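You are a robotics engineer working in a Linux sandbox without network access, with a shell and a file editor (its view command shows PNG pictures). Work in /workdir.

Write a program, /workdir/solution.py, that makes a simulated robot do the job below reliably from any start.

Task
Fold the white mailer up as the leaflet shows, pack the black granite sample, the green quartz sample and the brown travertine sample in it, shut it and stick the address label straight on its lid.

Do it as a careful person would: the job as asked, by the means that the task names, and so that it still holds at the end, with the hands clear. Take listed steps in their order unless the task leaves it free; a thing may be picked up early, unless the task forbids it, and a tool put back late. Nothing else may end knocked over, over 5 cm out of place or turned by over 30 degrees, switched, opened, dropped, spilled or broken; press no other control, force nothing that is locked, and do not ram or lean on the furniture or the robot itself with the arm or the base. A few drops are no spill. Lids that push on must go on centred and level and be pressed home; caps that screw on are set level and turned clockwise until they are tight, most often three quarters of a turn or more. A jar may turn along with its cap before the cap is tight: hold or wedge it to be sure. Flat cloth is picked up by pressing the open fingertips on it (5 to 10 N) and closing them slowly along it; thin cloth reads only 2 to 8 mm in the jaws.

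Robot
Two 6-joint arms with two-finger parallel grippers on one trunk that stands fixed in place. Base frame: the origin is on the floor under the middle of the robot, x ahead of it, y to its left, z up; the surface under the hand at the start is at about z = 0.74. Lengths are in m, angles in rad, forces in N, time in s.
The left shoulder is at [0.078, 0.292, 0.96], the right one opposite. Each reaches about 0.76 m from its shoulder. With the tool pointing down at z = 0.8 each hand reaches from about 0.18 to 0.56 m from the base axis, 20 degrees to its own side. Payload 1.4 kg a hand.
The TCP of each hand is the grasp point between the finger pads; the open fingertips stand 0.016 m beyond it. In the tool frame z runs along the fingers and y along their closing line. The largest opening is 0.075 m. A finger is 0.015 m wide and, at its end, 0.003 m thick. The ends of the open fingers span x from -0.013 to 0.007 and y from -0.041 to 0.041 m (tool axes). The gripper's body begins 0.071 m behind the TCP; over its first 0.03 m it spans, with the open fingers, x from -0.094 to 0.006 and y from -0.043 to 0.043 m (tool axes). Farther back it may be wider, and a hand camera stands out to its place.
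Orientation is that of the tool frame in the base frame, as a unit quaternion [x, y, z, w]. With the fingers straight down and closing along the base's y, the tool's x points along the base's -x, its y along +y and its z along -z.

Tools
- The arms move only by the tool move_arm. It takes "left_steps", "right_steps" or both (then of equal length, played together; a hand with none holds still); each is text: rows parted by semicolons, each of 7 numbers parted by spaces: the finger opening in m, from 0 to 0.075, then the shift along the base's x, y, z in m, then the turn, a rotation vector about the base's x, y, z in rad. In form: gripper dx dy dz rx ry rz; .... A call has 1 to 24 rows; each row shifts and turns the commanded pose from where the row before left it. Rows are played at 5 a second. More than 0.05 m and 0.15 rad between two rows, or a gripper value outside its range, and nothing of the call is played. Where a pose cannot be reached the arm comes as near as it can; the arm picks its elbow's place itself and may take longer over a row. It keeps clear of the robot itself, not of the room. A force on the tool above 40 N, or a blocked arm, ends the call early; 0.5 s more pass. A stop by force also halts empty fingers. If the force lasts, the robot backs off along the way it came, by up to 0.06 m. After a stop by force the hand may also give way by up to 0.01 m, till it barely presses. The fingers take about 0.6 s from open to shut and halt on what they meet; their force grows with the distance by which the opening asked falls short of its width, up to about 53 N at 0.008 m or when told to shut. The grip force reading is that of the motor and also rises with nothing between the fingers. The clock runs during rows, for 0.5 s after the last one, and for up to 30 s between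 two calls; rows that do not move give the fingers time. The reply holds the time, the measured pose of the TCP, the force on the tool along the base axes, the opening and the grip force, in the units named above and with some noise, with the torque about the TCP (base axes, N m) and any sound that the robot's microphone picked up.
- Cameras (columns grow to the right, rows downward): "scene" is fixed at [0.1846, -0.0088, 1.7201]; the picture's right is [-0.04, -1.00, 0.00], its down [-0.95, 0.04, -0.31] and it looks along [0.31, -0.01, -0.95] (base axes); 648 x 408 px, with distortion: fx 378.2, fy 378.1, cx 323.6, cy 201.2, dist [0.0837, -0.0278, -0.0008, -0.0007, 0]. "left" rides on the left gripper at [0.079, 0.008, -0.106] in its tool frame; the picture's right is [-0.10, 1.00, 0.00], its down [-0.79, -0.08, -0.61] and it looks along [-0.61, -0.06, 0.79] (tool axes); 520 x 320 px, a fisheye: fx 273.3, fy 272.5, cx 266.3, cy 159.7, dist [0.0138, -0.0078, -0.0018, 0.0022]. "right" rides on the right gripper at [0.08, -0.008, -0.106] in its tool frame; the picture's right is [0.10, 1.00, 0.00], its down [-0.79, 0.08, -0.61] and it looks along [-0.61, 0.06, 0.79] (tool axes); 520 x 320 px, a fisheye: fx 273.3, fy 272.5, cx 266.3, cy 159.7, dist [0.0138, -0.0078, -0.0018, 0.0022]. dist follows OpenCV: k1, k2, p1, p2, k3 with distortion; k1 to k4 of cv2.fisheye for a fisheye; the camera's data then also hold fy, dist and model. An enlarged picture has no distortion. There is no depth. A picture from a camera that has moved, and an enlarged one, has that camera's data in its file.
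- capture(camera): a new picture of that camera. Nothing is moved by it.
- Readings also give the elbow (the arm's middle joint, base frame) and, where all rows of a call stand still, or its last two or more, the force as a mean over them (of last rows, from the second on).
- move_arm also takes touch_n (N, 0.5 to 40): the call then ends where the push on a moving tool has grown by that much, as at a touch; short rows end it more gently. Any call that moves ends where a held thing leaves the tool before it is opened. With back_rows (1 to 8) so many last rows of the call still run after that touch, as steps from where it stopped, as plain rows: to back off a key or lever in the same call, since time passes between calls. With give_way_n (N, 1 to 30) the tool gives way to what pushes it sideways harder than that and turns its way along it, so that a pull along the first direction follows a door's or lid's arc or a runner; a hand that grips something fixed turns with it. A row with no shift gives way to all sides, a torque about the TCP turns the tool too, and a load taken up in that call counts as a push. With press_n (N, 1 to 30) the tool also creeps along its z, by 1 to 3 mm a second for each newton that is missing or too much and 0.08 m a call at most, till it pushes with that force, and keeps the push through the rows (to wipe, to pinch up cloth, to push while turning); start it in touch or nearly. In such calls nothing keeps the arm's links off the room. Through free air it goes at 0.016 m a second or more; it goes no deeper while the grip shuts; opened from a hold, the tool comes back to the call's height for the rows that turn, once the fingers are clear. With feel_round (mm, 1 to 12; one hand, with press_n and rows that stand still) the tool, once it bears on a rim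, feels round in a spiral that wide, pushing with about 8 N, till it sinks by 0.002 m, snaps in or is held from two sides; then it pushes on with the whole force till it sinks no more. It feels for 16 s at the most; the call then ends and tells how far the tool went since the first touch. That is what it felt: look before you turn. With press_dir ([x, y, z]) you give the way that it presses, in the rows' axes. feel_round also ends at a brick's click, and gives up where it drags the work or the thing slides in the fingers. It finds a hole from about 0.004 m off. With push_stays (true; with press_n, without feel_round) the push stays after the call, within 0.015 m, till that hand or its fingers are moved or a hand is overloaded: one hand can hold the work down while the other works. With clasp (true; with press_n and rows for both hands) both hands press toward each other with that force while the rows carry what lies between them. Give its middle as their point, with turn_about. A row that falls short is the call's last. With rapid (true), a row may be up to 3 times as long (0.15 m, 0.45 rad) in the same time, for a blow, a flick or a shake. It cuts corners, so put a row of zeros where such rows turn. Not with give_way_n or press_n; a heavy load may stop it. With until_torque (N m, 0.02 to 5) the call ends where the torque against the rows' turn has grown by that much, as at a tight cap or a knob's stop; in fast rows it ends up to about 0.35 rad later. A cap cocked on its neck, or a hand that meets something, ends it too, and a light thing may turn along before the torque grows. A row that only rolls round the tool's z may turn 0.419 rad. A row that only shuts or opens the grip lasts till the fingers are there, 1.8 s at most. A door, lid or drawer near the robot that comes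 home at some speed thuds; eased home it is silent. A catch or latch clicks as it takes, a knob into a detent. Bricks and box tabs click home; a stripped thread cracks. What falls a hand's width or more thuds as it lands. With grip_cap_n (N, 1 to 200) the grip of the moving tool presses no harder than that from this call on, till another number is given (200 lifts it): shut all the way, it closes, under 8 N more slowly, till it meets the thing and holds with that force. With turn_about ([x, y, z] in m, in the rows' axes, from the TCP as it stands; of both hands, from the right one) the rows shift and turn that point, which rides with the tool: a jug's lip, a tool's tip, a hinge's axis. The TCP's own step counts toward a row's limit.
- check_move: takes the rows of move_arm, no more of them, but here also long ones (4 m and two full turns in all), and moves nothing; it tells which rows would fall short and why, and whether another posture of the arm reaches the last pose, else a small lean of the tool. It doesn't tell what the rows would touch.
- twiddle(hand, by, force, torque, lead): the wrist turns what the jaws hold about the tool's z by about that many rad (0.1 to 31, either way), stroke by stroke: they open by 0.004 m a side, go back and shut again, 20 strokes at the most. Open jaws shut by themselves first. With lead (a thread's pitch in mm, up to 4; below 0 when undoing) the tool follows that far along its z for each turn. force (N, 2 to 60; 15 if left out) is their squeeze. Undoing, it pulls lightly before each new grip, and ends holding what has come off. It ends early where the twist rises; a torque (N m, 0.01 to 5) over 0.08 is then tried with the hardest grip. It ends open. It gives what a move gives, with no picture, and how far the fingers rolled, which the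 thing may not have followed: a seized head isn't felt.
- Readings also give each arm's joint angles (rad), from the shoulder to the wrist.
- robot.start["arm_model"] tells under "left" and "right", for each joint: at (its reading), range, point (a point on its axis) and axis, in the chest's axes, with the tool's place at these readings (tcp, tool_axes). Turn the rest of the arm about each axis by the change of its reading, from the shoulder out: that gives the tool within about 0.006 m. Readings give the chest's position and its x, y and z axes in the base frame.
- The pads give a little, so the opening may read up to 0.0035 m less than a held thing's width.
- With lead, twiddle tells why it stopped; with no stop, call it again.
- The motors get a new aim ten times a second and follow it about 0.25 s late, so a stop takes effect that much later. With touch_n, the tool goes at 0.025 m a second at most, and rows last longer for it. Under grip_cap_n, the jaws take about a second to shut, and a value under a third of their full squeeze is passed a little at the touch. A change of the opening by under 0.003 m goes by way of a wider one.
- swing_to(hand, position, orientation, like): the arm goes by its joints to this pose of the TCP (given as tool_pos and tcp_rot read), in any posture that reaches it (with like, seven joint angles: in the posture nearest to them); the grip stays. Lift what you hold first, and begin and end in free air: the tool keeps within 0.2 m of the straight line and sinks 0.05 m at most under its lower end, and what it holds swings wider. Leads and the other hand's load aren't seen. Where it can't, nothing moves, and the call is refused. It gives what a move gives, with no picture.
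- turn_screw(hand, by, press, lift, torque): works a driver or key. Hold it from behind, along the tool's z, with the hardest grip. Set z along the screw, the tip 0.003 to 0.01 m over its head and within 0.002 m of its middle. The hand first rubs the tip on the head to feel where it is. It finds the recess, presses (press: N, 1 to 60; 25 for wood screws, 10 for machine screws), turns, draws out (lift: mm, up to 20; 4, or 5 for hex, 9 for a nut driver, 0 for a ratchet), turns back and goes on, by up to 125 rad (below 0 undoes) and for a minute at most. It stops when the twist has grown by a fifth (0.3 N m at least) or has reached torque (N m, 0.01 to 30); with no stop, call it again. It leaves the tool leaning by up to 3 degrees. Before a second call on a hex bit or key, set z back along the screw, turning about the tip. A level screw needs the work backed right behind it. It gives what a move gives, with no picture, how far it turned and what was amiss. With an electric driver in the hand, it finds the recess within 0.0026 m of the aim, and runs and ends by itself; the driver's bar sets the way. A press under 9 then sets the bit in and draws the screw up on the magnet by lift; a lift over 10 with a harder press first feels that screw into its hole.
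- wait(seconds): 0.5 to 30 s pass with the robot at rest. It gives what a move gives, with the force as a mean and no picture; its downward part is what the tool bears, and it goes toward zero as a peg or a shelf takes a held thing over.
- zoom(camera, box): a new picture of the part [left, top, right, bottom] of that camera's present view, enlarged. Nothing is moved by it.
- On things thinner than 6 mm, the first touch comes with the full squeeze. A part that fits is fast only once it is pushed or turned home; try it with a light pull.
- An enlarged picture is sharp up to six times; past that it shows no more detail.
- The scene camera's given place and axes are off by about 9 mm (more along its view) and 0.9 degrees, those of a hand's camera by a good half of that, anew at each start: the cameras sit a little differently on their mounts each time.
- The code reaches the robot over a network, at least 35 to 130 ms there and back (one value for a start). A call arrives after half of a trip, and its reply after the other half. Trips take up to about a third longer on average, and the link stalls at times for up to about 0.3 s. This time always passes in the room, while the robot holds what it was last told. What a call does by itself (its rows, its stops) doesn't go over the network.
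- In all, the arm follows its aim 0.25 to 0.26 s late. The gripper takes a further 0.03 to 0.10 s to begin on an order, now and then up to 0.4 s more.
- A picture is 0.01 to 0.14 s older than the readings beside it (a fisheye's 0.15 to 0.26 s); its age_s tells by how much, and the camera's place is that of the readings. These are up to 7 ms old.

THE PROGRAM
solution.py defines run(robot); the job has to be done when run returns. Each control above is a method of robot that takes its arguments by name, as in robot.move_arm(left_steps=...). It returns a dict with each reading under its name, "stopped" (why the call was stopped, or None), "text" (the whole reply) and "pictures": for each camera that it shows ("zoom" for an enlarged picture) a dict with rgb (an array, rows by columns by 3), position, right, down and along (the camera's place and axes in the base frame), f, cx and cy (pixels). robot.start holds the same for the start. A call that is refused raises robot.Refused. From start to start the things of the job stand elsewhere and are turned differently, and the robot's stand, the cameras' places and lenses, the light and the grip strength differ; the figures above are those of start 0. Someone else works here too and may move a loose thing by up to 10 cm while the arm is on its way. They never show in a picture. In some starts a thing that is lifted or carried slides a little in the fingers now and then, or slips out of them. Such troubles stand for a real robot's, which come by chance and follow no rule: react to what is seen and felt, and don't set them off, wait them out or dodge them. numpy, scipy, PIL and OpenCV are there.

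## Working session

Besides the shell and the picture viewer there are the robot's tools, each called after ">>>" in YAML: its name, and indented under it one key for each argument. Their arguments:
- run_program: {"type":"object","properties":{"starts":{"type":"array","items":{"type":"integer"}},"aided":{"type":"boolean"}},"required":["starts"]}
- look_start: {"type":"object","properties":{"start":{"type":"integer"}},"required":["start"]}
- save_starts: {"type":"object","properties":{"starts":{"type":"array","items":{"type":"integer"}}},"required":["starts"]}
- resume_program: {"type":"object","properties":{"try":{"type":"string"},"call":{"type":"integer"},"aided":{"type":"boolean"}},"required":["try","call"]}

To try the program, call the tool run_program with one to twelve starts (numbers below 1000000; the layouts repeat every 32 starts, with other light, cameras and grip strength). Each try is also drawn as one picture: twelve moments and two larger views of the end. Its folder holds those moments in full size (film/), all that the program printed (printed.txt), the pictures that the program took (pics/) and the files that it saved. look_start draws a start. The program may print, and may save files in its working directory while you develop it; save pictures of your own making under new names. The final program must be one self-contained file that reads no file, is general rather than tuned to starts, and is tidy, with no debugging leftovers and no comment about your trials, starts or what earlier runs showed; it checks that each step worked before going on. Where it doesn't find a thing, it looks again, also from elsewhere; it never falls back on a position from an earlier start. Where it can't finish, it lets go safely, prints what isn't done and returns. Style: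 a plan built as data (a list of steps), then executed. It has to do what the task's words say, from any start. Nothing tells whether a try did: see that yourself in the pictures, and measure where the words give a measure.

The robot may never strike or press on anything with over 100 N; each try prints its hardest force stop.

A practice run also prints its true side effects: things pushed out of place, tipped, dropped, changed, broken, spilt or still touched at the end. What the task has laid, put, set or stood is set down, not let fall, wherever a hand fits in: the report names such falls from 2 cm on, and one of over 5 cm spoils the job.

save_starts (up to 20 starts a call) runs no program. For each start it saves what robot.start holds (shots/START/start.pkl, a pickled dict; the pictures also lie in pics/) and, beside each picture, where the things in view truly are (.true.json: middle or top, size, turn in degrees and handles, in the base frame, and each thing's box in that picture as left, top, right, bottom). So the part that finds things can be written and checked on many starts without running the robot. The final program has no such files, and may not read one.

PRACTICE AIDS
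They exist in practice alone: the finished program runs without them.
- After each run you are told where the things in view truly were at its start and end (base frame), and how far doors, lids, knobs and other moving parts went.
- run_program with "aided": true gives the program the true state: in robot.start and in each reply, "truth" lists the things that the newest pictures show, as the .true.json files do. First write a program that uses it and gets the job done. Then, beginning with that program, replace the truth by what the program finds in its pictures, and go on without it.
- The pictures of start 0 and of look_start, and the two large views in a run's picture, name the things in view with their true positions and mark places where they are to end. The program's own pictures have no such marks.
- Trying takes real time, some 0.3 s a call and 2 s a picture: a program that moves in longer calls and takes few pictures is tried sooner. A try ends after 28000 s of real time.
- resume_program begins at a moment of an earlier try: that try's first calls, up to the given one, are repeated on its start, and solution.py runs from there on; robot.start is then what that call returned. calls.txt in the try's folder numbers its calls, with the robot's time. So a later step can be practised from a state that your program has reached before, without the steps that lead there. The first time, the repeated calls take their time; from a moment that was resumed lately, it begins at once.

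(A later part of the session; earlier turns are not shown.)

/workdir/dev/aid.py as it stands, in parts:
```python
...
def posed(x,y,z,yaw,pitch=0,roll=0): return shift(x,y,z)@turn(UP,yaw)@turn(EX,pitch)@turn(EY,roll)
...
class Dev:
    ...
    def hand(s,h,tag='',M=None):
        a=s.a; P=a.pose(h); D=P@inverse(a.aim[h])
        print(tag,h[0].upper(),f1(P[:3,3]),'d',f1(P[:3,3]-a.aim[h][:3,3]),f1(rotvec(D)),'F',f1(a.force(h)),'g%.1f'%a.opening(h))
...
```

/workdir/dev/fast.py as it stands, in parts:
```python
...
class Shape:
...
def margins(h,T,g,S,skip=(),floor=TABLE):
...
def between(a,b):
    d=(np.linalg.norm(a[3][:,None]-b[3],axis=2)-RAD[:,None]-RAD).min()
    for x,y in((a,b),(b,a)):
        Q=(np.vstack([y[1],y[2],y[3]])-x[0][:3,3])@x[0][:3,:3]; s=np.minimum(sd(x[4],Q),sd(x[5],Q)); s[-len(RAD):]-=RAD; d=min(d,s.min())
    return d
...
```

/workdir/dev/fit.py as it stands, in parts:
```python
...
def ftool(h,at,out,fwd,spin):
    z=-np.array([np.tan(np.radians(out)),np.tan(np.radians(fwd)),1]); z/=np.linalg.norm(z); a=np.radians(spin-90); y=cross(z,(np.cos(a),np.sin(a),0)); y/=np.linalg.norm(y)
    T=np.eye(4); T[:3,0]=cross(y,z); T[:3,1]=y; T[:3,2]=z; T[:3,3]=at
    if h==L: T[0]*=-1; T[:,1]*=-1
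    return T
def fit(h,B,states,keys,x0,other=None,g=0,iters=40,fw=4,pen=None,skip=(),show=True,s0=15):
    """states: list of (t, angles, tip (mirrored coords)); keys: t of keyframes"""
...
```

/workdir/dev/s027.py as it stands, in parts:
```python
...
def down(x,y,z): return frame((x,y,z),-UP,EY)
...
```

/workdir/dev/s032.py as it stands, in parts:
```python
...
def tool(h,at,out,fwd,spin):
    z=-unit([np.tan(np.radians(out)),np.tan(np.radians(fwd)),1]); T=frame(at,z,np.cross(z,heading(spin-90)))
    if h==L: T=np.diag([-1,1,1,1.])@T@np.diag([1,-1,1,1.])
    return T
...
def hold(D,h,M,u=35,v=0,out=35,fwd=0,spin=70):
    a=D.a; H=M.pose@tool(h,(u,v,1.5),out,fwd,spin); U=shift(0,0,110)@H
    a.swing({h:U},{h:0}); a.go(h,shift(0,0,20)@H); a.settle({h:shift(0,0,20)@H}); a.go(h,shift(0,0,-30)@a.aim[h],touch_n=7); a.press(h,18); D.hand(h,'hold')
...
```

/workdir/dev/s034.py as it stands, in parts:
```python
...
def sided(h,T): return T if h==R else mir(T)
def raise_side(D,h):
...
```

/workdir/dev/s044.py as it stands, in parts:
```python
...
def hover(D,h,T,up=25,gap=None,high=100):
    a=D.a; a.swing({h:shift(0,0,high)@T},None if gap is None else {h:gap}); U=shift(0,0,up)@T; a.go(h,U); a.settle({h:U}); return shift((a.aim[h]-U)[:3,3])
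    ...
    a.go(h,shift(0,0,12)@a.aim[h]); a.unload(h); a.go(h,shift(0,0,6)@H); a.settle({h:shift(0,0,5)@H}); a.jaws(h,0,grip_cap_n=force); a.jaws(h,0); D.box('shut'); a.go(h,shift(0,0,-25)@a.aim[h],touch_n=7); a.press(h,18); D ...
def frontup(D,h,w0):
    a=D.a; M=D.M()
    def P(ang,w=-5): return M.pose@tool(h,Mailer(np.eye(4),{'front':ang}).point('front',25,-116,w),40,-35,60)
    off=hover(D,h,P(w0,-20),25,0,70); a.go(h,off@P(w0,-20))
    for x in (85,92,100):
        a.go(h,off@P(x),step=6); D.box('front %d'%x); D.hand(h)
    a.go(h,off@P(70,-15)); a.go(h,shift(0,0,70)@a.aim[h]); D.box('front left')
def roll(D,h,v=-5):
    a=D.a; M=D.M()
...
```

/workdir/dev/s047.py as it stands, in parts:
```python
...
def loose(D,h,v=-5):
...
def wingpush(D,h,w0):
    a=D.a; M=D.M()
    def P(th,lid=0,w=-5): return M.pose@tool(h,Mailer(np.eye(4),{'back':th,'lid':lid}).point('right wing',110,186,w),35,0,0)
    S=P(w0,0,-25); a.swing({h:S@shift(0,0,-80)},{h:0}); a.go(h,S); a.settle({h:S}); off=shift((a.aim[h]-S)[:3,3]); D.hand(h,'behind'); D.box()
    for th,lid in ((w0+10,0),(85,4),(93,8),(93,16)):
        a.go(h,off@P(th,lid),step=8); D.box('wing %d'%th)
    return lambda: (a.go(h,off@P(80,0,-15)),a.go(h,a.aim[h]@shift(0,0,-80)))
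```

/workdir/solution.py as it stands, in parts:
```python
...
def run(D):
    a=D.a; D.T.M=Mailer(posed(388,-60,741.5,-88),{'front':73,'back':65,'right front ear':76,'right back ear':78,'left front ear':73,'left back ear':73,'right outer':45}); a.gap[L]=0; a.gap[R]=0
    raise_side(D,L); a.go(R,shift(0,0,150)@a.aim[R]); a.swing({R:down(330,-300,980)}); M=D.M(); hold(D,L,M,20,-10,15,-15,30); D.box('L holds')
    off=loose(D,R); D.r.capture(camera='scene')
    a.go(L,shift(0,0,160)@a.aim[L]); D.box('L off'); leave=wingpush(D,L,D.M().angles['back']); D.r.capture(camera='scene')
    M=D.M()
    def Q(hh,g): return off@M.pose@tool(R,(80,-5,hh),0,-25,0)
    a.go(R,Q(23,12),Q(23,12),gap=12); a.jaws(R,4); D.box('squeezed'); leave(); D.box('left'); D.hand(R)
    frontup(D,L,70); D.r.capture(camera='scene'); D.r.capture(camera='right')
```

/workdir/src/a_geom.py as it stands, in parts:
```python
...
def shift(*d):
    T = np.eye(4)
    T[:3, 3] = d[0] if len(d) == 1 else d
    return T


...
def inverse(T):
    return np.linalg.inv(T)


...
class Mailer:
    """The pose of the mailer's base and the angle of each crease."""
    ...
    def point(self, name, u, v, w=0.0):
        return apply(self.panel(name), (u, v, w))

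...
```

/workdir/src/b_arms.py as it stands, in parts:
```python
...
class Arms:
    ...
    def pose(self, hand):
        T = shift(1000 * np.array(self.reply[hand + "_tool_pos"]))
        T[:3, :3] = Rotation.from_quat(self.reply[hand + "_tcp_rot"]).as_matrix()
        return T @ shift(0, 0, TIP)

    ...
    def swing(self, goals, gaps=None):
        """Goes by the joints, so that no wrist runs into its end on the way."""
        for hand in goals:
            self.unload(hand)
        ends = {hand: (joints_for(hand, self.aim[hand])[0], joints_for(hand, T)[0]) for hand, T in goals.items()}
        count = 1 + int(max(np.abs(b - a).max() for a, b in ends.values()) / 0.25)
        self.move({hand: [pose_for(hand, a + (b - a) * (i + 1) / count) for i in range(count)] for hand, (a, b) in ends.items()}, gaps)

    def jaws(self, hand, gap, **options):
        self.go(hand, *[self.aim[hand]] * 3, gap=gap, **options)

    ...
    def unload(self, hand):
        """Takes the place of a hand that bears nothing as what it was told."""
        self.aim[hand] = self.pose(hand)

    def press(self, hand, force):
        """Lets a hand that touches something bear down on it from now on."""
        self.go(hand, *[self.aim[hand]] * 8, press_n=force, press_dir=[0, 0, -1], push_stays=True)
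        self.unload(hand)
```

>>> resume_program:
  try: "045_start12"
  call: 133
  aided: true

```text
start 12: the program ran to its end; ended at 316 s after 13 calls; force stops 0; side effects: sample box is still touched; sample box left inner is still touched; picture: runs/047_start12/film.png
truly, at the start (base frame, m): white mailer middle [0.388, -0.075, 0.741], turned -77.0 degrees; black granite sample middle [0.343, 0.238, 0.748], turned 100.0 degrees; white mailer inside top [0.392, -0.074, 0.743], turned -77.0 degrees; green quartz sample middle [0.49, 0.26, 0.748], turned -29.0 degrees; brown travertine sample middle [0.6, 0.201, 0.748], turned 55.0 degrees; address label middle [0.621, -0.328, 0.8], turned -96.0 degrees; white mailer front wall middle [0.299, -0.095, 0.741], turned to -0.0 degrees (shut 90.0, open 0.0); white mailer left inner wall middle [0.342, 0.122, 0.741], turned to 0.0 degrees (shut 90.0, open 0.0); white mailer left wall top middle [0.351, 0.083, 0.741], turned to 0.0 degrees (shut 90.0, open 0.0); white mailer right front ear middle [0.323, -0.197, 0.741], turned to -0.0 degrees (shut 90.0, open 0.0); white mailer left front ear middle [0.277, 0.006, 0.741], turned to -0.0 degrees (shut 90.0, open 0.0); white mailer left outer wall middle [0.361, 0.043, 0.741], turned to -0.0 degrees (shut 90.0, open 0.0); white mailer right outer wall middle [0.415, -0.193, 0.741], turned to -0.0 degrees (shut 90.0, open 0.0); white mailer left back ear middle [0.452, 0.047, 0.741], turned to 0.0 degrees (shut 90.0, open 0.0); white mailer back wall middle [0.477, -0.054, 0.741], turned to -0.0 degrees (shut 90.0, open 0.0); white mailer right wall top middle [0.424, -0.233, 0.741], turned to 0.0 degrees (shut 90.0, open 0.0)
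truly, at the end (base frame, m): white mailer middle [0.389, -0.06, 0.741], turned -89.0 degrees; black granite sample middle [0.343, 0.238, 0.748], turned 100.0 degrees; white mailer inside top [0.393, -0.06, 0.743], turned -89.0 degrees; brown travertine sample middle [0.6, 0.201, 0.748], turned 55.0 degrees; address label middle [0.621, -0.328, 0.8], turned -96.0 degrees; white mailer left inner wall middle [0.388, 0.022, 0.86], turned to 5.6 degrees (shut 90.0, open 0.0); white mailer right front ear middle [0.347, -0.147, 0.783], turned to 76.1 degrees (shut 90.0, open 0.0); white mailer front wall middle [0.323, -0.061, 0.776], turned to 70.2 degrees (shut 90.0, open 0.0); white mailer left wall top middle [0.388, 0.028, 0.82], turned to 6.3 degrees (shut 90.0, open 0.0); white mailer right outer wall middle [0.392, -0.17, 0.768], turned to 45.1 degrees (shut 90.0, open 0.0); white mailer right back ear middle [0.441, -0.144, 0.784], turned to 78.2 degrees (shut 90.0, open 0.0); white mailer back wall middle [0.461, -0.059, 0.775], turned to 62.4 degrees (shut 90.0, open 0.0); white mailer left outer wall middle [0.388, 0.026, 0.779], turned to 86.4 degrees (shut 90.0, open 0.0); white mailer right wall top middle [0.392, -0.199, 0.797], turned to 1.1 degrees (shut 90.0, open 0.0); white mailer left front ear middle [0.344, 0.02, 0.784], turned to 88.0 degrees (shut 90.0, open 0.0); white mailer left back ear middle [0.437, 0.022, 0.785], turned to 87.6 degrees (shut 90.0, open 0.0)
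truly, parts that move: white mailer front wall turns from 90 (shut) to 0 (open) degrees: -0 at the start, -0 to 80.8 on the way, 70.2 at the end; white mailer left inner wall turns from 90 (shut) to 0 (open) degrees: 0 at the start, 0 to 8.4 on the way, 5.6 at the end; white mailer left wall top turns from 90 (shut) to 0 (open) degrees: 0 at the start, 0 to 9 on the way, 6.3 at the end; white mailer right front ear turns from 90 (shut) to 0 (open) degrees: -0 at the start, -0 to 77.2 on the way, 76.1 at the end; white mailer left front ear turns from 90 (shut) to 0 (open) degrees: -0 at the start, -1.2 to 125.7 on the way, 88 at the end; white mailer left outer wall turns from 90 (shut) to 0 (open) degrees: -0 at the start, -0 to 86.4 on the way, 86.4 at the end; white mailer right outer wall turns from 90 (shut) to 0 (open) degrees: -0 at the start, -0 to 49.9 on the way, 45.1 at the end; white mailer left back ear turns from 90 (shut) to 0 (open) degrees: 0 at the start, -1.4 to 126.9 on the way, 87.6 at the end
```

```bash
cd /workdir; R=$(ls -d runs/* | tail -1); cat $R/log.txt | cut -c1-170
```

```text
z0 0.004413355325937118 [-0.7321  0.2713 -2.8427]
   lift t=301 (389 -60 742) (-88 0 0) e1 back=65 front=73 LBE=73? LFE=73 LI=6 LO=5 LT=6 LW=-1? RBE=78 RFE=76 RO=45 RT=1
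   walk t=309 (389 -60 742) (-89 0 0) e1 back=65 front=73 LBE=73 LFE=73? LI=8 LO=11 LT=8 LW=-1? RBE=78 RFE=76 RO=45 RT=1
   phi 30 t=310 (389 -60 742) (-89 0 0) e1 back=65 front=73 LBE=73? LFE=73 LI=8 LO=22 LT=9 LW=-1? RBE=78 RFE=76 RO=45 RT=1
   phi 45 t=311 (389 -60 742) (-89 0 0) e1 back=65 front=73 LBE=73? LFE=73 LI=7 LO=37 LT=8 LW=-1? RBE=78 RFE=76 RO=45 RT=1
   phi 60 t=312 (389 -60 742) (-89 0 0) e1 back=65 front=73 LBE=73? LFE=74 LI=6 LO=51 LT=7 LW=-1? RBE=78 RFE=76 RO=45 RT=1
   phi 75 t=313 (389 -60 742) (-89 0 0) e1 back=63 front=70 LBE=73? LFE=80 LI=6 LO=66 LT=7 LW=-1? RBE=78 RFE=76 RO=45 RT=1
   phi 90 t=315 (389 -60 742) (-89 0 0) e1 back=62 front=70 LBE=73? LFE=86 LI=6 LO=81 LT=6 LW=-1? RBE=78 RFE=76 RO=45 RT=1
TROUBLE a pose is out of reach
left_joint angles: [0.616, 0.712, 0.0, 1.278, 0.99, 1.36, 0.658]
left hand out of reach, approached as far as the arm can: row 2 (row 2: the arm would meet the other arm; short by 0.007 m and 0.035 rad)
right_joint angles: [0.529, 0.567, 0.0, 2.058, 0.168, 1.466, 0.019]
 L (387 -11 866) d (0 0 0) (-0 0 0) F (-5 4 -0) g59.9
 R (379 -91 744) d (1 -0 -0) (0 -0 0) F (-3 -2 18) g0.0
   end t=316 (389 -60 742) (-89 0 0) e0 back=62 front=70 LBE=73? LFE=88 LI=6 LO=86 LT=6 LW=-1? RBE=78 RFE=76 RO=45 RT=1
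  File "solution.py", line 6, in run
    raise_side(D,L); a.go(R,shift(0,0,150)@a.aim[R]); a.swing({R:down(330,-300,980)}); M=D.M(); hold(D,L,M,20,-10,15,-15,30); D.box('L holds')
    ~~~~~~~~~~^^^^^
  File "/workdir/dev/s034.py", line 15, in raise_side
    a.go(h,Q(phi,lean),step=15); D.box('phi %d'%phi)
    ~~~~^^^^^^^^^^^^^^^^^^^^^^^
```

```bash
cd /workdir; tail -2 runs/047_start12/calls.txt; python3 - <<'E'
s=open('solution.py').read()
s=s.replace("""a.gap[L]=0; a.gap[R]=0
    raise_side(D,L); """,""" a.gap[L]=60; a.gap[R]=0; M=D.M(); D.r.wait(seconds=5)
    def Q(phi,lean,r=118): return M.pose@sided(L,tool(R,(83+r*np.cos(np.radians(phi))+3,0,r*np.sin(np.radians(phi))),lean,0,0)@shift(0,30,0))
    a.go(L,Q(80,25),Q(60,40),Q(45,45),Q(35,45),step=15); a.go(L,a.aim[L]@shift(0,0,-60)); a.go(L,shift(0,0,100)@a.aim[L]); D.box('raised')
    """)
open('solution.py','w').write(s)
E
cat solution.py | head -9
```

```text
145 314.6 s move_arm
146 315.8 s move_arm
import sys; sys.path.insert(0,'/workdir/dev')
from s047 import *
@guarded
def run(D):
    a=D.a; D.T.M=Mailer(posed(388,-60,741.5,-88),{'front':73,'back':65,'right front ear':76,'right back ear':78,'left front ear':73,'left back ear':73,'right outer':45});  a.gap[L]=60; a.gap[R]=0; M=D.M(); D.r.wait(seconds=5)
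    def Q(phi,lean,r=118): return M.pose@sided(L,tool(R,(83+r*np.cos(np.radians(phi))+3,0,r*np.sin(np.radians(phi))),lean,0,0)@shift(0,30,0))
    a.go(L,Q(80,25),Q(60,40),Q(45,45),Q(35,45),step=15); a.go(L,a.aim[L]@shift(0,0,-60)); a.go(L,shift(0,0,100)@a.aim[L]); D.box('raised')
    a.go(R,shift(0,0,150)@a.aim[R]); a.swing({R:down(330,-300,980)}); M=D.M(); hold(D,L,M,20,-10,15,-15,30); D.box('L holds')
    off=loose(D,R); D.r.capture(camera='scene')
```

>>> resume_program:
  try: "047_start12"
  call: 146
  aided: true

```text
start 12: the program ran to its end; ended at 351 s after 20 calls; force stops 0; side effects: sample box is still touched; sample box right inner is still touched; picture: runs/048_start12/film.png
truly, at the start (base frame, m): white mailer middle [0.388, -0.075, 0.741], turned -77.0 degrees; black granite sample middle [0.343, 0.238, 0.748], turned 100.0 degrees; white mailer inside top [0.392, -0.074, 0.743], turned -77.0 degrees; green quartz sample middle [0.49, 0.26, 0.748], turned -29.0 degrees; brown travertine sample middle [0.6, 0.201, 0.748], turned 55.0 degrees; address label middle [0.621, -0.328, 0.8], turned -96.0 degrees; white mailer front wall middle [0.299, -0.095, 0.741], turned to -0.0 degrees (shut 90.0, open 0.0); white mailer left inner wall middle [0.342, 0.122, 0.741], turned to 0.0 degrees (shut 90.0, open 0.0); white mailer left wall top middle [0.351, 0.083, 0.741], turned to 0.0 degrees (shut 90.0, open 0.0); white mailer right front ear middle [0.323, -0.197, 0.741], turned to -0.0 degrees (shut 90.0, open 0.0); white mailer left front ear middle [0.277, 0.006, 0.741], turned to -0.0 degrees (shut 90.0, open 0.0); white mailer left outer wall middle [0.361, 0.043, 0.741], turned to -0.0 degrees (shut 90.0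, open 0.0); white mailer right outer wall middle [0.415, -0.193, 0.741], turned to -0.0 degrees (shut 90.0, open 0.0); white mailer left back ear middle [0.452, 0.047, 0.741], turned to 0.0 degrees (shut 90.0, open 0.0); white mailer back wall middle [0.477, -0.054, 0.741], turned to -0.0 degrees (shut 90.0, open 0.0); white mailer right wall top middle [0.424, -0.233, 0.741], turned to 0.0 degrees (shut 90.0, open 0.0)
truly, at the end (base frame, m): white mailer middle [0.39, -0.06, 0.741], turned -89.0 degrees; black granite sample middle [0.343, 0.238, 0.748], turned 100.0 degrees; white mailer inside top [0.394, -0.06, 0.743], turned -89.0 degrees; green quartz sample middle [0.49, 0.26, 0.748], turned -29.0 degrees; brown travertine sample middle [0.6, 0.201, 0.748], turned 55.0 degrees; address label middle [0.621, -0.328, 0.8], turned -96.0 degrees; white mailer right wall top middle [0.391, -0.132, 0.819], turned to 27.4 degrees (shut 90.0, open 0.0); white mailer right inner wall middle [0.391, -0.105, 0.849], turned to 8.4 degrees (shut 90.0, open 0.0); white mailer front wall middle [0.323, -0.061, 0.776], turned to 69.1 degrees (shut 90.0, open 0.0); white mailer left front ear middle [0.343, 0.026, 0.783], turned to 72.7 degrees (shut 90.0, open 0.0); white mailer right outer wall middle [0.391, -0.139, 0.779], turned to 97.2 degrees (shut 90.0, open 0.0); white mailer right front ear middle [0.346, -0.133, 0.783], turned to 109.5 degrees (shut 90.0, open 0.0); white mailer left outer wall middle [0.388, 0.049, 0.769], turned to 46.0 degrees (shut 90.0, open 0.0); white mailer left back ear middle [0.438, 0.028, 0.784], turned to 73.4 degrees (shut 90.0, open 0.0); white mailer back wall middle [0.461, -0.059, 0.775], turned to 62.3 degrees (shut 90.0,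 open 0.0); white mailer right back ear middle [0.441, -0.133, 0.784], turned to 105.3 degrees (shut 90.0, open 0.0)
truly, parts that move: white mailer front wall turns from 90 (shut) to 0 (open) degrees: -0 at the start, -0 to 73.4 on the way, 69.1 at the end; white mailer left inner wall turns from 90 (shut) to 0 (open) degrees: 0 at the start, 0 to 8.4 on the way, 1.3 at the end; white mailer left wall top turns from 90 (shut) to 0 (open) degrees: 0 at the start, 0 to 9 on the way, 1.3 at the end; white mailer right front ear turns from 90 (shut) to 0 (open) degrees: -0 at the start, -0 to 110.2 on the way, 109.5 at the end; white mailer left front ear turns from 90 (shut) to 0 (open) degrees: -0 at the start, -0 to 88.1 on the way, 72.7 at the end; white mailer left outer wall turns from 90 (shut) to 0 (open) degrees: -0 at the start, -0 to 86.6 on the way, 46 at the end; white mailer right outer wall turns from 90 (shut) to 0 (open) degrees: -0 at the start, -0 to 97.2 on the way, 97.2 at the end; white mailer left back ear turns from 90 (shut) to 0 (open) degrees: 0 at the start, 0 to 73.4 on the way, 73.4 at the end
```

```bash
cd /workdir; R=$(ls -d runs/* | tail -1); cat $R/log.txt | cut -c1-170
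```

```text
   raised t=327 (390 -60 742) (-89 0 0) e1 back=62 front=70 LBE=73 LFE=73 LI=6? LO=46 LT=6? RBE=78 RFE=76 RI=1 RO=45 RT=1
hold L (378 -39 744) d (0 0 0) (0 0 -0) F (-2 3 23) g0.0
   L holds t=339 (390 -60 742) (-89 0 0) e0 back=62 front=70 LBE=73 LFE=73 LI=1 LO=46 LT=1 LW=-1? RBE=78 RFE=76 RI=1? RO=45 RT=1?
   outside t=344 (390 -60 742) (-89 0 0) e0 back=62 front=70 LBE=73 LFE=73 LI=1? LO=46 LT=1 LW=-1? RBE=78 RFE=76 RI=1 RO=45? RT=1
 R (389 -292 807) d (-0 0 1) (-0 0 0) F (-0 1 0) g74.8
   (125, 122, 25) t=346 (390 -60 742) (-89 0 0) e1 back=62 front=70 LBE=73 LFE=73 LI=1? LO=46 LT=1 LW=-1? RBE=78? RFE=81 RI=2 RO=71 RT=2
   (88, 132, 20) t=348 (390 -60 742) (-89 0 0) e1 back=62 front=70 LBE=73 LFE=73 LI=1? LO=46 LT=1 LW=-1? RBE=78? RFE=88 RI=2 RO=86 RT=3
   (55, 125, 20) t=349 (390 -60 742) (-89 0 0) e0 back=62 front=70 LBE=73 LFE=73 LI=1? LO=46 LT=1? LW=-1? RBE=99 RFE=102 RI=10 RO=94 RT=12
   (33, 106, 20) t=350 (390 -60 742) (-89 0 0) e1 back=62 front=70 LBE=73 LFE=73 LI=1? LO=46 LT=1? LW=-1? RBE=105 RFE=110 RI=9 RO=97 RT=27
TROUBLE a pose is out of reach
left_joint angles: [0.789, 0.798, 0.0, 1.63, 0.354, 1.562, 0.3]
right_joint angles: [0.339, 0.185, 0.0, 2.222, 0.236, 1.4, 0.431]
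right hand out of reach, approached as far as the arm can: row 1 (row 1: the arm would meet the other arm; short by 0.007 m and 0.0 rad)
 L (378 -40 744) d (0 -1 0) (-0 0 -0) F (-7 10 19) g0.0
 R (386 -133 839) d (0 0 0) (-0 -0 -0) F (-5 -18 24) g74.0
   end t=351 (390 -60 742) (-89 0 0) e1 back=62 front=69 LBE=73 LFE=73 LI=1? LO=46 LT=1? LW=-1? RBE=105 RFE=110 RI=8 RO=97 RT=27
  File "solution.py", line 9, in run
    off=loose(D,R); D.r.capture(camera='scene')
  File "/workdir/dev/s047.py", line 8, in loose
    a.go(h,off@Q(*x),step=12); D.box(str(x))
    ~~~~^^^^^^^^^^^^^^^^^^^^^
```

```bash
cd /workdir; cat > /tmp/h.py <<'E'
import sys; sys.path.insert(0,'/workdir/dev')
from fit import *
B=posed(390,-60,741.5,-89); A={'front':70,'back':62,'right front ear':76,'right back ear':78,'left front ear':73,'left back ear':73,'right outer':90,'left outer':46}
S=Shape(B,A)
def Q(u,hh,lean,g=75): return B@tool(R,(u,-5,hh),lean,-25,0)@shift(0,-g/2,0)
path=[(Q(55,125,20),75),(Q(33,106,20),75),(Q(22,80,20),75),(Q(24,60,12),75),(Q(34,42,5,58),58)]
for p in ((20,-10,15,-15,30),(50,-5,5,-15,90),(45,-5,10,-15,90),(40,-10,10,-15,80),(50,-10,0,-15,90),(45,-15,8,-10,100)):
    m,b=margins(L,B@tool(L,(p[0],p[1],1.5),*p[2:]),0,S,skip=('base',))
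    print(p,{k:round(v) for k,v in m.items()},[round(between(b,margins(R,T,g,None)[1])) for T,g in path])
for T,g in path: print({k:round(v) for k,v in margins(R,T,g,S,skip=('right inner','right top','right outer'))[0].items()})
print(np.round(Q(22,80,20),2))
E
python3 /tmp/h.py; grep -n "" runs/048_start12/calls.txt | tail -22 | cut -c1-60 | tr '\n' ';'
```

```text
(20, -10, 15, -15, 30) {'joint': 56, 'floor': 62, 'chest': 89, 'body': 19, 'fing': 20} [22, 5, 2, -11, -5]
(50, -5, 5, -15, 90) {'joint': 53, 'floor': 58, 'chest': 122, 'body': 6, 'fing': 18} [4, -15, -8, -10, -13]
(45, -5, 10, -15, 90) {'joint': 60, 'floor': 57, 'chest': 118, 'body': 6, 'fing': 19} [14, -9, -8, -10, -7]
(40, -10, 10, -15, 80) {'joint': 57, 'floor': 58, 'chest': 121, 'body': 1, 'fing': 15} [10, -9, -9, -10, -9]
(50, -10, 0, -15, 90) {'joint': 45, 'floor': 59, 'chest': 122, 'body': 2, 'fing': 12} [-13, -29, -10, -15, -16]
(45, -15, 8, -10, 100) {'joint': 55, 'floor': 62, 'chest': 121, 'body': -3, 'fing': 7} [8, -10, -4, -11, -7]
{'joint': 48, 'floor': 156, 'chest': 70, 'body': 19, 'fing': 31}
{'joint': 47, 'floor': 137, 'chest': 69, 'body': 0, 'fing': 21}
{'joint': 46, 'floor': 111, 'chest': 69, 'body': -11, 'fing': 10}
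{'joint': 47, 'floor': 104, 'chest': 68, 'body': -13, 'fing': 7}
{'joint': 49, 'floor': 98, 'chest': 67, 'body': -15, 'fing': 2}
[[  -0.92   -0.02    0.4   386.  ]
 [   0.12    0.94    0.32 -117.32]
 [  -0.38    0.34   -0.86  808.67]
 [   0.      0.      0.      1.  ]]
145:145 314.6 s move_arm;146:146 315.8 s move_arm;147:147 321.4 s wait;148:148 324.4 s move_arm;149:149 325.6 s move_arm;150:150 327.0 s move_arm;151:151 328.6 s move_arm;152:152 331.0 s move_arm;153:153 333.2 s move_arm;154:154 334.4 s move_arm;155:155 335.3 s move_arm;156:156 337.0 s move_arm;157:157 339.2 s move_arm;158:158 341.0 s move_arm;159:159 342.2 s move_arm;160:160 343.0 s move_arm;161:161 344.0 s move_arm;162:162 346.4 s move_arm;163:163 347.8 s move_arm;164:164 349.1 s move_arm;165:165 350.2 s move_arm;166:166 351.1 s move_arm;
```

```bash
cd /workdir; cat > /tmp/h.py <<'E'
import sys; sys.path.insert(0,'/workdir/dev')
from fit import *
B=posed(390,-60,741.5,-89); A={'front':70,'back':62,'right front ear':76,'right back ear':78,'left front ear':73,'left back ear':73,'right outer':90,'left outer':46}
S=Shape(B,A)
def Q(u,hh,lean,g=75): return B@tool(R,(u,-5,hh),lean,-25,0)@shift(0,-g/2,0)
path=[(Q(55,125,20),75),(Q(33,106,20),75),(Q(22,80,20),75),(Q(24,60,12),75),(Q(34,42,5,58),58)]
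PB=[margins(R,T,g,None)[1] for T,g in path]
def ev(p):
    m,b=margins(L,B@ftool(L,(p[0],p[1],1.5),*p[2:]),0,S,skip=('base',)); m['other']=min(between(b,o) for o in PB); return m
for x0 in ((50,-5,5,-15,0),(50,-5,5,-15,-60)):
    v,x=cma(lambda p:-min(ev(p).values())+0.05*abs(p[1]),x0,(10,10,10,10,20),30,12); print(np.round(x),{k:round(v) for k,v in ev(x).items()})
for p in ((50,-5,5,-15,0),(45,-5,10,-15,0),(45,-10,10,-10,0)): print(p,{k:round(v) for k,v in ev(p).items()})
A2={**A,'right top':60,'right inner':105}
O=margins(R,Q(65,24,0,24),24,None)[1]
for th,lid in ((62,0),(78,0),(93,10)):
    T=B@tool(L,Mailer(np.eye(4),{'back':th,'lid':lid}).point('right wing',110,186,-5),35,0,-90)
    m,b=margins(L,T,0,Shape(B,{**A2,'back':th,'lid':lid})); print(th,{k:round(v) for k,v in m.items()},round(between(b,O)))
st=[(t,{**A2,'back':90,'front':t},Mailer(np.eye(4),{'front':t}).point('front',40,-116,-5)) for t in (65,80,95)]
fit(L,B,st,(65,),[(40,-35,60)],other=(Q(75,24,0,9),9))
E
python3 /tmp/h.py
```

```text
[ 22.  23.  11. -35. -14.] {'joint': 56, 'floor': 41, 'chest': 79, 'body': 9, 'fing': 10, 'other': 9}
[ 59.  10.   8. -22.  18.] {'joint': 64, 'floor': 65, 'chest': 88, 'body': 11, 'fing': 12, 'other': 17}
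(50, -5, 5, -15, 0) {'joint': 55, 'floor': 65, 'chest': 82, 'body': -1, 'fing': 8, 'other': 14}
(45, -5, 10, -15, 0) {'joint': 61, 'floor': 60, 'chest': 82, 'body': -2, 'fing': 7, 'other': 14}
(45, -10, 10, -10, 0) {'joint': 55, 'floor': 62, 'chest': 87, 'body': 0, 'fing': 3, 'other': 16}
62 {'joint': 10, 'floor': 119, 'chest': 290, 'body': 27, 'fing': -4} 91
78 {'joint': 9, 'floor': 133, 'chest': 255, 'body': 38, 'fing': -4} 102
93 {'joint': 7, 'floor': 136, 'chest': 209, 'body': 41, 'fing': -2} 100
score -1.1 [[20, -48, 77]]
   65 joint 42 floor 68 chest 18 body 51 fing 3 other 25
   80 joint 43 floor 74 chest 24 body 54 fing 6 other 19
   95 joint 45 floor 76 chest 26 body 55 fing 6 other 20
```

```bash
cd /workdir; python3 - <<'E'
s=open('dev/s047.py').read()
s=s.replace("110,186,w),35,0,0)","110,186,w),38,-15,-75)")
s+='''def frontup(D,h,w0):
    a=D.a; M=D.M()
    def P(ang,w=-5): return M.pose@tool(h,Mailer(np.eye(4),{'front':ang}).point('front',40,-116,w),22,-45,77)
    off=hover(D,h,P(w0,-18),25,0,70); a.go(h,off@P(w0,-18))
    for x in (82,92,100,108):
        a.go(h,off@P(x),step=6); D.box('front %d'%x); D.hand(h)
    return lambda:(a.go(h,off@P(70,-15)),a.go(h,shift(0,0,70)@a.aim[h]))
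'''
open('dev/s047.py','w').write(s)
E
cat > solution.py <<'E'
import sys; sys.path.insert(0,'/workdir/dev')
from s047 import *
@guarded
def run(D):
    a=D.a; D.T.M=Mailer(posed(390,-60,741.5,-89),{'front':70,'back':62,'right front ear':76,'right back ear':78,'left front ear':73,'left back ear':73,'right outer':45,'left outer':46});  a.gap[L]=0; a.gap[R]=0; M=D.M()
    hold(D,L,M,55,5,8,-22,15); D.box('L holds')
    off=loose(D,R); D.r.capture(camera='scene')
    a.go(L,shift(0,0,160)@a.aim[L]); D.box('L off'); leave=wingpush(D,L,D.M().angles['back']); D.r.capture(camera='scene')
    M=D.M()
    def Q(hh,g): return off@M.pose@tool(R,(80,-5,hh),0,-25,0)
    a.go(R,Q(23,12),Q(23,12),gap=12); a.jaws(R,4); D.box('squeezed'); leave(); D.box('left'); D.hand(R)
    frontup(D,L,70); D.r.capture(camera='scene'); D.r.capture(camera='right')
E
```

```text
(no output)
```

>>> resume_program:
  try: "048_start12"
  call: 152
  aided: true

```text
start 12: the program ran to its end; ended at 359 s after 21 calls; force stops 0; side effects: sample box right side is still touched; sample box right inner is still touched; picture: runs/049_start12/film.png
truly, at the start (base frame, m): white mailer middle [0.388, -0.075, 0.741], turned -77.0 degrees; black granite sample middle [0.343, 0.238, 0.748], turned 100.0 degrees; white mailer inside top [0.392, -0.074, 0.743], turned -77.0 degrees; green quartz sample middle [0.49, 0.26, 0.748], turned -29.0 degrees; brown travertine sample middle [0.6, 0.201, 0.748], turned 55.0 degrees; address label middle [0.621, -0.328, 0.8], turned -96.0 degrees; white mailer front wall middle [0.299, -0.095, 0.741], turned to -0.0 degrees (shut 90.0, open 0.0); white mailer left inner wall middle [0.342, 0.122, 0.741], turned to 0.0 degrees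 (shut 90.0, open 0.0); white mailer left wall top middle [0.351, 0.083, 0.741], turned to 0.0 degrees (shut 90.0, open 0.0); white mailer right front ear middle [0.323, -0.197, 0.741], turned to -0.0 degrees (shut 90.0, open 0.0); white mailer left front ear middle [0.277, 0.006, 0.741], turned to -0.0 degrees (shut 90.0, open 0.0); white mailer left outer wall middle [0.361, 0.043, 0.741], turned to -0.0 degrees (shut 90.0, open 0.0); white mailer right outer wall middle [0.415, -0.193, 0.741], turned to -0.0 degrees (shut 90.0, open 0.0); white mailer left back ear middle [0.452, 0.047, 0.741], turned to 0.0 degrees (shut 90.0, open 0.0); white mailer back wall middle [0.477, -0.054, 0.741], turned to -0.0 degrees (shut 90.0, open 0.0); white mailer right wall top middle [0.424, -0.233, 0.741], turned to 0.0 degrees (shut 90.0, open 0.0)
truly, at the end (base frame, m): white mailer middle [0.389, -0.062, 0.741], turned -89.0 degrees; black granite sample middle [0.343, 0.238, 0.748], turned 100.0 degrees; white mailer inside top [0.393, -0.062, 0.743], turned -89.0 degrees; green quartz sample middle [0.49, 0.26, 0.748], turned -29.0 degrees; brown travertine sample middle [0.6, 0.201, 0.748], turned 55.0 degrees; address label middle [0.621, -0.328, 0.8], turned -96.0 degrees; white mailer right inner wall middle [0.391, -0.129, 0.783], turned to 94.1 degrees (shut 90.0, open 0.0); white mailer right outer wall middle [0.391, -0.146, 0.779], turned to 89.0 degrees (shut 90.0, open 0.0); white mailer right front ear middle [0.346, -0.143, 0.784], turned to 89.1 degrees (shut 90.0, open 0.0); white mailer right wall top middle [0.391, -0.143, 0.818], turned to 70.6 degrees (shut 90.0, open 0.0); white mailer left outer wall middle [0.387, 0.048, 0.768], turned to 45.6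 degrees (shut 90.0, open 0.0); white mailer left front ear middle [0.341, 0.024, 0.784], turned to 72.7 degrees (shut 90.0, open 0.0); white mailer left back ear middle [0.438, 0.026, 0.784], turned to 73.3 degrees (shut 90.0, open 0.0); white mailer left wall top middle [0.387, 0.077, 0.798], turned to 1.2 degrees (shut 90.0, open 0.0); white mailer front wall middle [0.322, -0.063, 0.776], turned to 68.0 degrees (shut 90.0, open 0.0); white mailer back wall middle [0.461, -0.06, 0.775], turned to 62.0 degrees (shut 90.0, open 0.0)
truly, parts that move: white mailer front wall turns from 90 (shut) to 0 (open) degrees: -0 at the start, -0 to 70.2 on the way, 68 at the end; white mailer left inner wall turns from 90 (shut) to 0 (open) degrees: 0 at the start, 0 to 5.6 on the way, 1.3 at the end; white mailer left wall top turns from 90 (shut) to 0 (open) degrees: 0 at the start, 0 to 6.3 on the way, 1.2 at the end; white mailer right front ear turns from 90 (shut) to 0 (open) degrees: -0 at the start, -0 to 109.5 on the way, 89.1 at the end; white mailer left front ear turns from 90 (shut) to 0 (open) degrees: -0 at the start, -0 to 88.1 on the way, 72.7 at the end; white mailer left outer wall turns from 90 (shut) to 0 (open) degrees: -0 at the start, -0 to 86.6 on the way, 45.6 at the end; white mailer right outer wall turns from 90 (shut) to 0 (open) degrees: -0 at the start, -0 to 97 on the way, 89 at the end; white mailer left back ear turns from 90 (shut) to 0 (open) degrees: 0 at the start, 0 to 73.4 on the way, 73.3 at the end
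```

```bash
cd /workdir; R=$(ls -d runs/* | tail -1); cat $R/log.txt | cut -c1-170
```

```text
hold L (394 -4 745) d (0 0 0) (-0 -0 -0) F (-4 3 19) g0.0
   L holds t=339 (390 -60 742) (-89 0 0) e0 back=62 front=70 LBE=73 LFE=73 LI=1 LO=46 LT=1 LW=-1 RBE=78 RFE=76 RI=1? RO=45? RT=1?
   outside t=344 (390 -60 742) (-89 0 0) e0 back=62 front=70 LBE=73 LFE=73 LI=1 LO=46 LT=1 LW=-1? RBE=78? RFE=76? RI=1 RO=45 RT=1
 R (389 -293 807) d (-0 -1 -0) (-0 -0 0) F (2 -1 -0) g74.8
   (125, 122, 25) t=346 (390 -60 742) (-89 0 0) e0 back=62 front=70 LBE=73 LFE=73 LI=1? LO=46 LT=1 LW=-1? RBE=78? RFE=81 RI=2 RO=71 RT=2
   (88, 132, 20) t=348 (390 -60 742) (-89 0 0) e1 back=62 front=70 LBE=73 LFE=73 LI=1? LO=46 LT=1 LW=-1? RBE=78? RFE=88 RI=3 RO=86 RT=3
   (55, 125, 20) t=349 (390 -60 742) (-89 0 0) e0 back=62 front=70 LBE=73 LFE=73 LI=1? LO=46 LT=1 LW=-1? RBE=78? RFE=102 RI=10 RO=94 RT=12
   (33, 106, 20) t=350 (390 -60 742) (-89 0 0) e1 back=62? front=70 LBE=73 LFE=73 LI=1? LO=46 LT=1 LW=-1? RBE=105 RFE=110 RI=14 RO=97 RT=32
   (22, 80, 20) t=351 (390 -60 742) (-89 0 0) e1 back=62? front=69 LBE=73 LFE=73 LI=1? LO=46 LT=1 LW=-1? RBE=104 RFE=109 RI=17 RO=96 RT=64
   th 200 t=353 (390 -60 742) (-89 0 0) e1 back=62? front=69 LBE=73 LFE=73 LI=1? LO=46 LT=1 LW=-1? RBE=104 RFE=109 RI=38 RO=96 RT=69
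   th 220 t=354 (390 -60 742) (-89 0 0) e0 back=62? front=68 LBE=73 LFE=73 LI=1? LO=46 LT=1 LW=-1? RBE=88 RFE=88 RI=53 RO=88 RT=77
   th 235 t=355 (390 -60 742) (-89 0 0) e0 back=62? front=68 LBE=73 LFE=73 LI=1? LO=46 LT=1 LW=-1? RBE=89 RFE=89 RI=68 RO=88 RT=76
   th 248 t=356 (390 -60 742) (-89 0 0) e0 back=62? front=68 LBE=73 LFE=73 LI=1? LO=46 LT=1 LW=-1? RBE=89 RFE=89 RI=82 RO=89 RT=75
   th 254 t=357 (390 -60 742) (-89 0 0) e0 back=62? front=68 LBE=73 LFE=73 LI=1? LO=46 LT=1 LW=-1? RBE=89 RFE=89 RI=93 RO=89 RT=74
 R (389 -132 769) d (3 2 4) (1 -1 -0) F (-0 0 3) g22.1
TROUBLE a pose is out of reach
left_joint angles: [0.759, 0.737, 0.0, 1.73, 0.314, 1.737, 0.492]
left hand out of reach, approached as far as the arm can: row 1 (row 1: the arm would meet the other arm; short by 0.015 m and 0.0 rad)
right_joint angles: [0.515, 0.426, 0.0, 2.182, 0.134, 1.765, 0.459]
 L (395 -5 748) d (0 0 0) (-0 -0 -0) F (1 0 -1) g0.0
 R (389 -132 768) d (3 2 3) (1 -0 -0) F (-2 -1 1) g24.3
   end t=359 (389 -62 742) (-89 0 0) e1 back=62? front=68 LBE=73 LFE=73 LI=1? LO=46 LT=1 LW=-1? RBE=89 RFE=89 RI=94 RO=89 RT=71
  File "solution.py", line 8, in run
    a.go(L,shift(0,0,160)@a.aim[L]); D.box('L off'); leave=wingpush(D,L,D.M().angles['back']); D.r.capture(camera='scene')
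    ~~~~^^^^^^^^^^^^^^^^^^^^^^^^^^^
  File "<string>", line 105, in go
```

```bash
cd /workdir; tail -3 runs/049_start12/calls.txt; python3 - <<'E'
s=open('solution.py').read()
a=s.index("    hold(D,L"); b=s.index("D.box('L off')")
s=s[:a]+"""    a.gap[R]=24; off=np.eye(4)
    a.go(L,*[M.pose@tool(L,(u,5,hh),o,-22,15) for u,hh,o in ((58,20,14),(62,60,22),(70,100,25),(110,150,25))]); """+s[b:]
s=s.replace("'left outer':46}","'left outer':46,'right top':71,'right inner':94}").replace("'right outer':45","'right outer':89")
open('solution.py','w').write(s)
E
cat solution.py
```

```text
171 357.2 s move_arm
172 357.3 s capture
173 358.7 s move_arm
import sys; sys.path.insert(0,'/workdir/dev')
from s047 import *
@guarded
def run(D):
    a=D.a; D.T.M=Mailer(posed(390,-60,741.5,-89),{'front':70,'back':62,'right front ear':76,'right back ear':78,'left front ear':73,'left back ear':73,'right outer':89,'left outer':46,'right top':71,'right inner':94});  a.gap[L]=0; a.gap[R]=0; M=D.M()
    a.gap[R]=24; off=np.eye(4)
    a.go(L,*[M.pose@tool(L,(u,5,hh),o,-22,15) for u,hh,o in ((58,20,14),(62,60,22),(70,100,25),(110,150,25))]); D.box('L off'); leave=wingpush(D,L,D.M().angles['back']); D.r.capture(camera='scene')
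    M=D.M()
    def Q(hh,g): return off@M.pose@tool(R,(80,-5,hh),0,-25,0)
    a.go(R,Q(23,12),Q(23,12),gap=12); a.jaws(R,4); D.box('squeezed'); leave(); D.box('left'); D.hand(R)
    frontup(D,L,70); D.r.capture(camera='scene'); D.r.capture(camera='right')
```

>>> resume_program:
  try: "049_start12"
  call: 172
  aided: true

```text
start 12: the program ran to its end; ended at 384 s after 17 calls; force stops 0; side effects: sample box right side is still touched; sample box right inner is still touched; picture: runs/050_start12/film.png
truly, at the start (base frame, m): white mailer middle [0.388, -0.075, 0.741], turned -77.0 degrees; black granite sample middle [0.343, 0.238, 0.748], turned 100.0 degrees; white mailer inside top [0.392, -0.074, 0.743], turned -77.0 degrees; green quartz sample middle [0.49, 0.26, 0.748], turned -29.0 degrees; brown travertine sample middle [0.6, 0.201, 0.748], turned 55.0 degrees; address label middle [0.621, -0.328, 0.8], turned -96.0 degrees; white mailer front wall middle [0.299, -0.095, 0.741], turned to -0.0 degrees (shut 90.0, open 0.0); white mailer left inner wall middle [0.342, 0.122, 0.741], turned to 0.0 degrees (shut 90.0, open 0.0); white mailer left wall top middle [0.351, 0.083, 0.741], turned to 0.0 degrees (shut 90.0, open 0.0); white mailer right front ear middle [0.323, -0.197, 0.741], turned to -0.0 degrees (shut 90.0, open 0.0); white mailer left front ear middle [0.277, 0.006, 0.741], turned to -0.0 degrees (shut 90.0, open 0.0); white mailer left outer wall middle [0.361, 0.043, 0.741], turned to -0.0 degrees (shut 90.0, open 0.0); white mailer right outer wall middle [0.415, -0.193, 0.741], turned to -0.0 degrees (shut 90.0, open 0.0); white mailer left back ear middle [0.452, 0.047, 0.741], turned to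 0.0 degrees (shut 90.0, open 0.0); white mailer back wall middle [0.477, -0.054, 0.741], turned to -0.0 degrees (shut 90.0, open 0.0); white mailer right wall top middle [0.424, -0.233, 0.741], turned to 0.0 degrees (shut 90.0, open 0.0)
truly, at the end (base frame, m): white mailer middle [0.363, -0.069, 0.743], turned -80.0 degrees; black granite sample middle [0.343, 0.238, 0.748], turned 100.0 degrees; white mailer inside top [0.367, -0.069, 0.745], turned -80.0 degrees; green quartz sample middle [0.49, 0.26, 0.748], turned -29.0 degrees; brown travertine sample middle [0.6, 0.201, 0.748], turned 55.0 degrees; address label middle [0.621, -0.328, 0.8], turned -96.0 degrees; white mailer right outer wall middle [0.377, -0.152, 0.779], turned to 90.0 degrees (shut 90.0, open 0.0); white mailer right inner wall middle [0.376, -0.146, 0.783], turned to 115.6 degrees (shut 90.0, open 0.0); white mailer right front ear middle [0.332, -0.157, 0.784], turned to 89.5 degrees (shut 90.0, open 0.0); white mailer right wall top middle [0.377, -0.15, 0.818], turned to 64.3 degrees (shut 90.0, open 0.0); white mailer right back ear middle [0.421, -0.141, 0.784], turned to 89.5 degrees (shut 90.0, open 0.0); white mailer front wall middle [0.295, -0.082, 0.777], turned to 67.5 degrees (shut 90.0, open 0.0); white mailer left front ear middle [0.302, 0.008, 0.787], turned to 72.5 degrees (shut 90.0, open 0.0); white mailer back wall middle [0.43, -0.058, 0.778], turned to 67.6 degrees (shut 90.0, open 0.0); white mailer left outer wall middle [0.344, 0.039, 0.771], turned to 43.6 degrees (shut 90.0, open 0.0); white mailer left wall top middle [0.339, 0.068, 0.8], turned to 1.1 degrees (shut 90.0, open 0.0)
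truly, parts that move: white mailer front wall turns from 90 (shut) to 0 (open) degrees: -0 at the start, -0 to 70.2 on the way, 67.5 at the end; white mailer left inner wall turns from 90 (shut) to 0 (open) degrees: 0 at the start, 0 to 1.3 on the way, 1.1 at the end; white mailer left wall top turns from 90 (shut) to 0 (open) degrees: 0 at the start, 0 to 1.3 on the way, 1.1 at the end; white mailer right front ear turns from 90 (shut) to 0 (open) degrees: -0 at the start, -0 to 109.5 on the way, 89.5 at the end; white mailer left front ear turns from 90 (shut) to 0 (open) degrees: -0 at the start, -0 to 72.7 on the way, 72.5 at the end; white mailer left outer wall turns from 90 (shut) to 0 (open) degrees: -0 at the start, -0 to 46.1 on the way, 43.6 at the end; white mailer right outer wall turns from 90 (shut) to 0 (open) degrees: -0 at the start, -0 to 97 on the way, 90 at the end; white mailer left back ear turns from 90 (shut) to 0 (open) degrees: 0 at the start, 0 to 73.4 on the way, 73.2 at the end
```

```bash
cd /workdir; R=$(ls -d runs/* | tail -1); cat $R/log.txt | cut -c1-170
```

```text
   L off t=360 (389 -62 742) (-89 0 0) e0 back=62 front=68 LBE=73? LFE=73? LI=1 LO=46? LT=1 LW=-1 RBE=89 RFE=89 RI=94 RO=89 RT=70
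behind L (531 50 851) d (12 -1 10) (-1 -3 1) F (-1 1 5) g0.0
    t=366 (385 -68 742) (-90 0 0) e1 back=60 front=68 LBE=73 LFE=73? LI=1? LO=46? LT=1? LW=-2 lid=-2 RBE=89 RFE=89 RI=99 RO=89 RT=67
   wing 71 t=368 (380 -70 742) (-87 0 0) e1 back=68 front=68 LBE=73 LFE=73? LI=1 LO=46? LT=1? LW=10 lid=-2? RBE=89 RFE=89 RI=99 RO=89 RT=67
   wing 85 t=369 (373 -68 742) (-82 0 0) e1 back=68 front=68 LBE=73 LFE=73? LI=1 LO=46? LT=1? LW=24 lid=-2? RBE=89 RFE=89 RI=101 RO=89 RT=67
   wing 93 t=371 (368 -67 742) (-79 0 0) e1 back=68 front=68 LBE=73 LFE=73? LI=1 LO=46? LT=1? LW=32 lid=-2? RBE=89 RFE=89 RI=103 RO=89 RT=67
   wing 93 t=372 (366 -66 742) (-77 0 0) e1 back=68 front=68 LBE=73 LFE=73? LI=1 LO=46? LT=1? LW=32 lid=-2? RBE=89 RFE=89 RI=104 RO=89 RT=67
   squeezed t=374 (360 -69 744) (-79 -0 2) e0 back=68 front=68 LBE=73 LFE=73? LI=1 LO=46? LT=1? LW=29 lid=-2? RBE=90 RFE=90 RI=114 RO=90 RT=66
   left t=377 (362 -69 742) (-80 0 0) e1 back=68 front=68 LBE=73? LFE=73? LI=1? LO=46? LT=1? LW=14 lid=1 RBE=90 RFE=90 RI=115 RO=90 RT=65
 R (377 -146 763) d (-1 -1 -1) (-1 0 1) F (-1 -1 2) g8.6
TROUBLE a pose is out of reach
left_joint angles: [1.358, 0.55, 0.0, 2.037, 0.14, 2.306, -0.14]
left hand out of reach, approached as far as the arm can: row 1 (row 1: the arm would meet the robot's body; short by 0.009 m and 0.0 rad)
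right_joint angles: [0.482, 0.391, 0.0, 2.267, 0.065, 1.682, 0.223]
 L (264 -46 803) d (0 0 0) (0 0 -0) F (-1 -2 -1) g0.0
 R (378 -146 763) d (-1 -1 -1) (-1 0 1) F (0 0 2) g8.6
   end t=384 (363 -69 742) (-80 0 0) e1 back=68 front=68 LBE=73? LFE=72 LI=1? LO=44 LT=1 LW=14? lid=1? RBE=90 RFE=90 RI=116 RO=90 RT=64
  File "solution.py", line 11, in run
    frontup(D,L,70); D.r.capture(camera='scene'); D.r.capture(camera='right')
    ~~~~~~~^^^^^^^^
  File "/workdir/dev/s047.py", line 23, in frontup
    off=hover(D,h,P(w0,-18),25,0,70); a.go(h,off@P(w0,-18))
                                      ~~~~^^^^^^^^^^^^^^^^^
```

```bash
cd /workdir
cat > dev/s051.py <<'E'
import sys; sys.path.insert(0,'/workdir/dev')
from s047 import *
def backup(D,h,w0,e0=78):
    a=D.a; M=D.M()
    def G(th,e=90): return M.pose@tool(h,Mailer(np.eye(4),{'back':th,'right back ear':e}).point('right back ear',106,101,0),0,max(-44,-44+(92-th)*0.9),0)
    off=hover(D,h,G(w0,(e0+90)/2),50,32); a.go(h,off@G(w0,(e0+90)/2),step=12); a.go(h,*[off@G(w0,88)]*4,gap=0,grip_cap_n=200); D.box('gripped ear'); D.hand(h)
    for th in (w0+12,85,93,99):
        a.go(h,off@G(th),step=6); D.box('th %d'%th); D.hand(h)
def brace(D,h,w0,t=45,pa=12):
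    a=D.a; M=D.M()
    def G(th,dz=0,u=83):
        p=Mailer(np.eye(4),{'front':th,'right front ear':90}).point('right front ear',80+pa,-125.5,0); p[0]=u
        return M.pose@shift(0,0,dz)@tool(h,p,0,-t,0)@shift(-6,0,84)
    off=hover(D,h,G(w0,0,86),65,36,120); a.go(h,off@G(w0,15,86),step=15); D.box('around'); D.hand(h)
    a.go(h,off@G(w0,-20,86),touch_n=7); D.box('landed'); D.hand(h); print('  landed at',f1((a.pose(h)-G(w0,0,86))[:3,3]))
    S=a.aim[h]@inverse(G(w0,0,86))
    for th in (w0+10,88,95,101):
        a.go(h,S@G(th,0,83),step=4,press_n=10,press_dir=[0,0,-1]); D.box('drag %d'%th); D.hand(h); print('   ',f1((inverse(D.M().pose)@a.pose(h))[:3,3]))
    a.unload(h); a.jaws(h,0); D.box('shut'); a.press(h,16); D.box('braced'); D.hand(h)
def seat(D,h,off):
    a=D.a; M=D.M()
    def Q(hh,t=25,v=-5): return off@M.pose@tool(h,(80,v,hh),0,-t,0)
    for g in (16,12,10,7):
        a.go(h,*[Q(23)@shift(0,0,0)]*3,gap=g); D.box('g %d'%g); D.hand(h)
E
cat > solution.py <<'E'
import sys; sys.path.insert(0,'/workdir/dev')
from s051 import *
@guarded
def run(D):
    a=D.a; D.T.M=Mailer(posed(388,-60,741.5,-88),{'front':73,'back':65,'right front ear':76,'right back ear':78,'left front ear':73,'left back ear':73,'right outer':45}); a.gap[L]=0; a.gap[R]=0
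    a.go(L,shift(0,0,60)@a.aim[L]); a.swing({L:down(330,200,930)}); a.go(R,shift(0,0,130)@a.aim[R]); backup(D,R,65); brace(D,L,73); D.r.capture(camera='scene'); D.r.capture(camera='left')
    a.jaws(R,25); a.go(R,a.aim[R]@shift(0,0,-25),shift(0,0,80)@a.aim[R]@shift(0,0,-40)); D.box('R off'); a.go(R,shift(0,-120,0)@a.aim[R]); D.r.capture(camera='scene')
    off=loose(D,R); seat(D,R,off)
E
```

```text
(no output)
```

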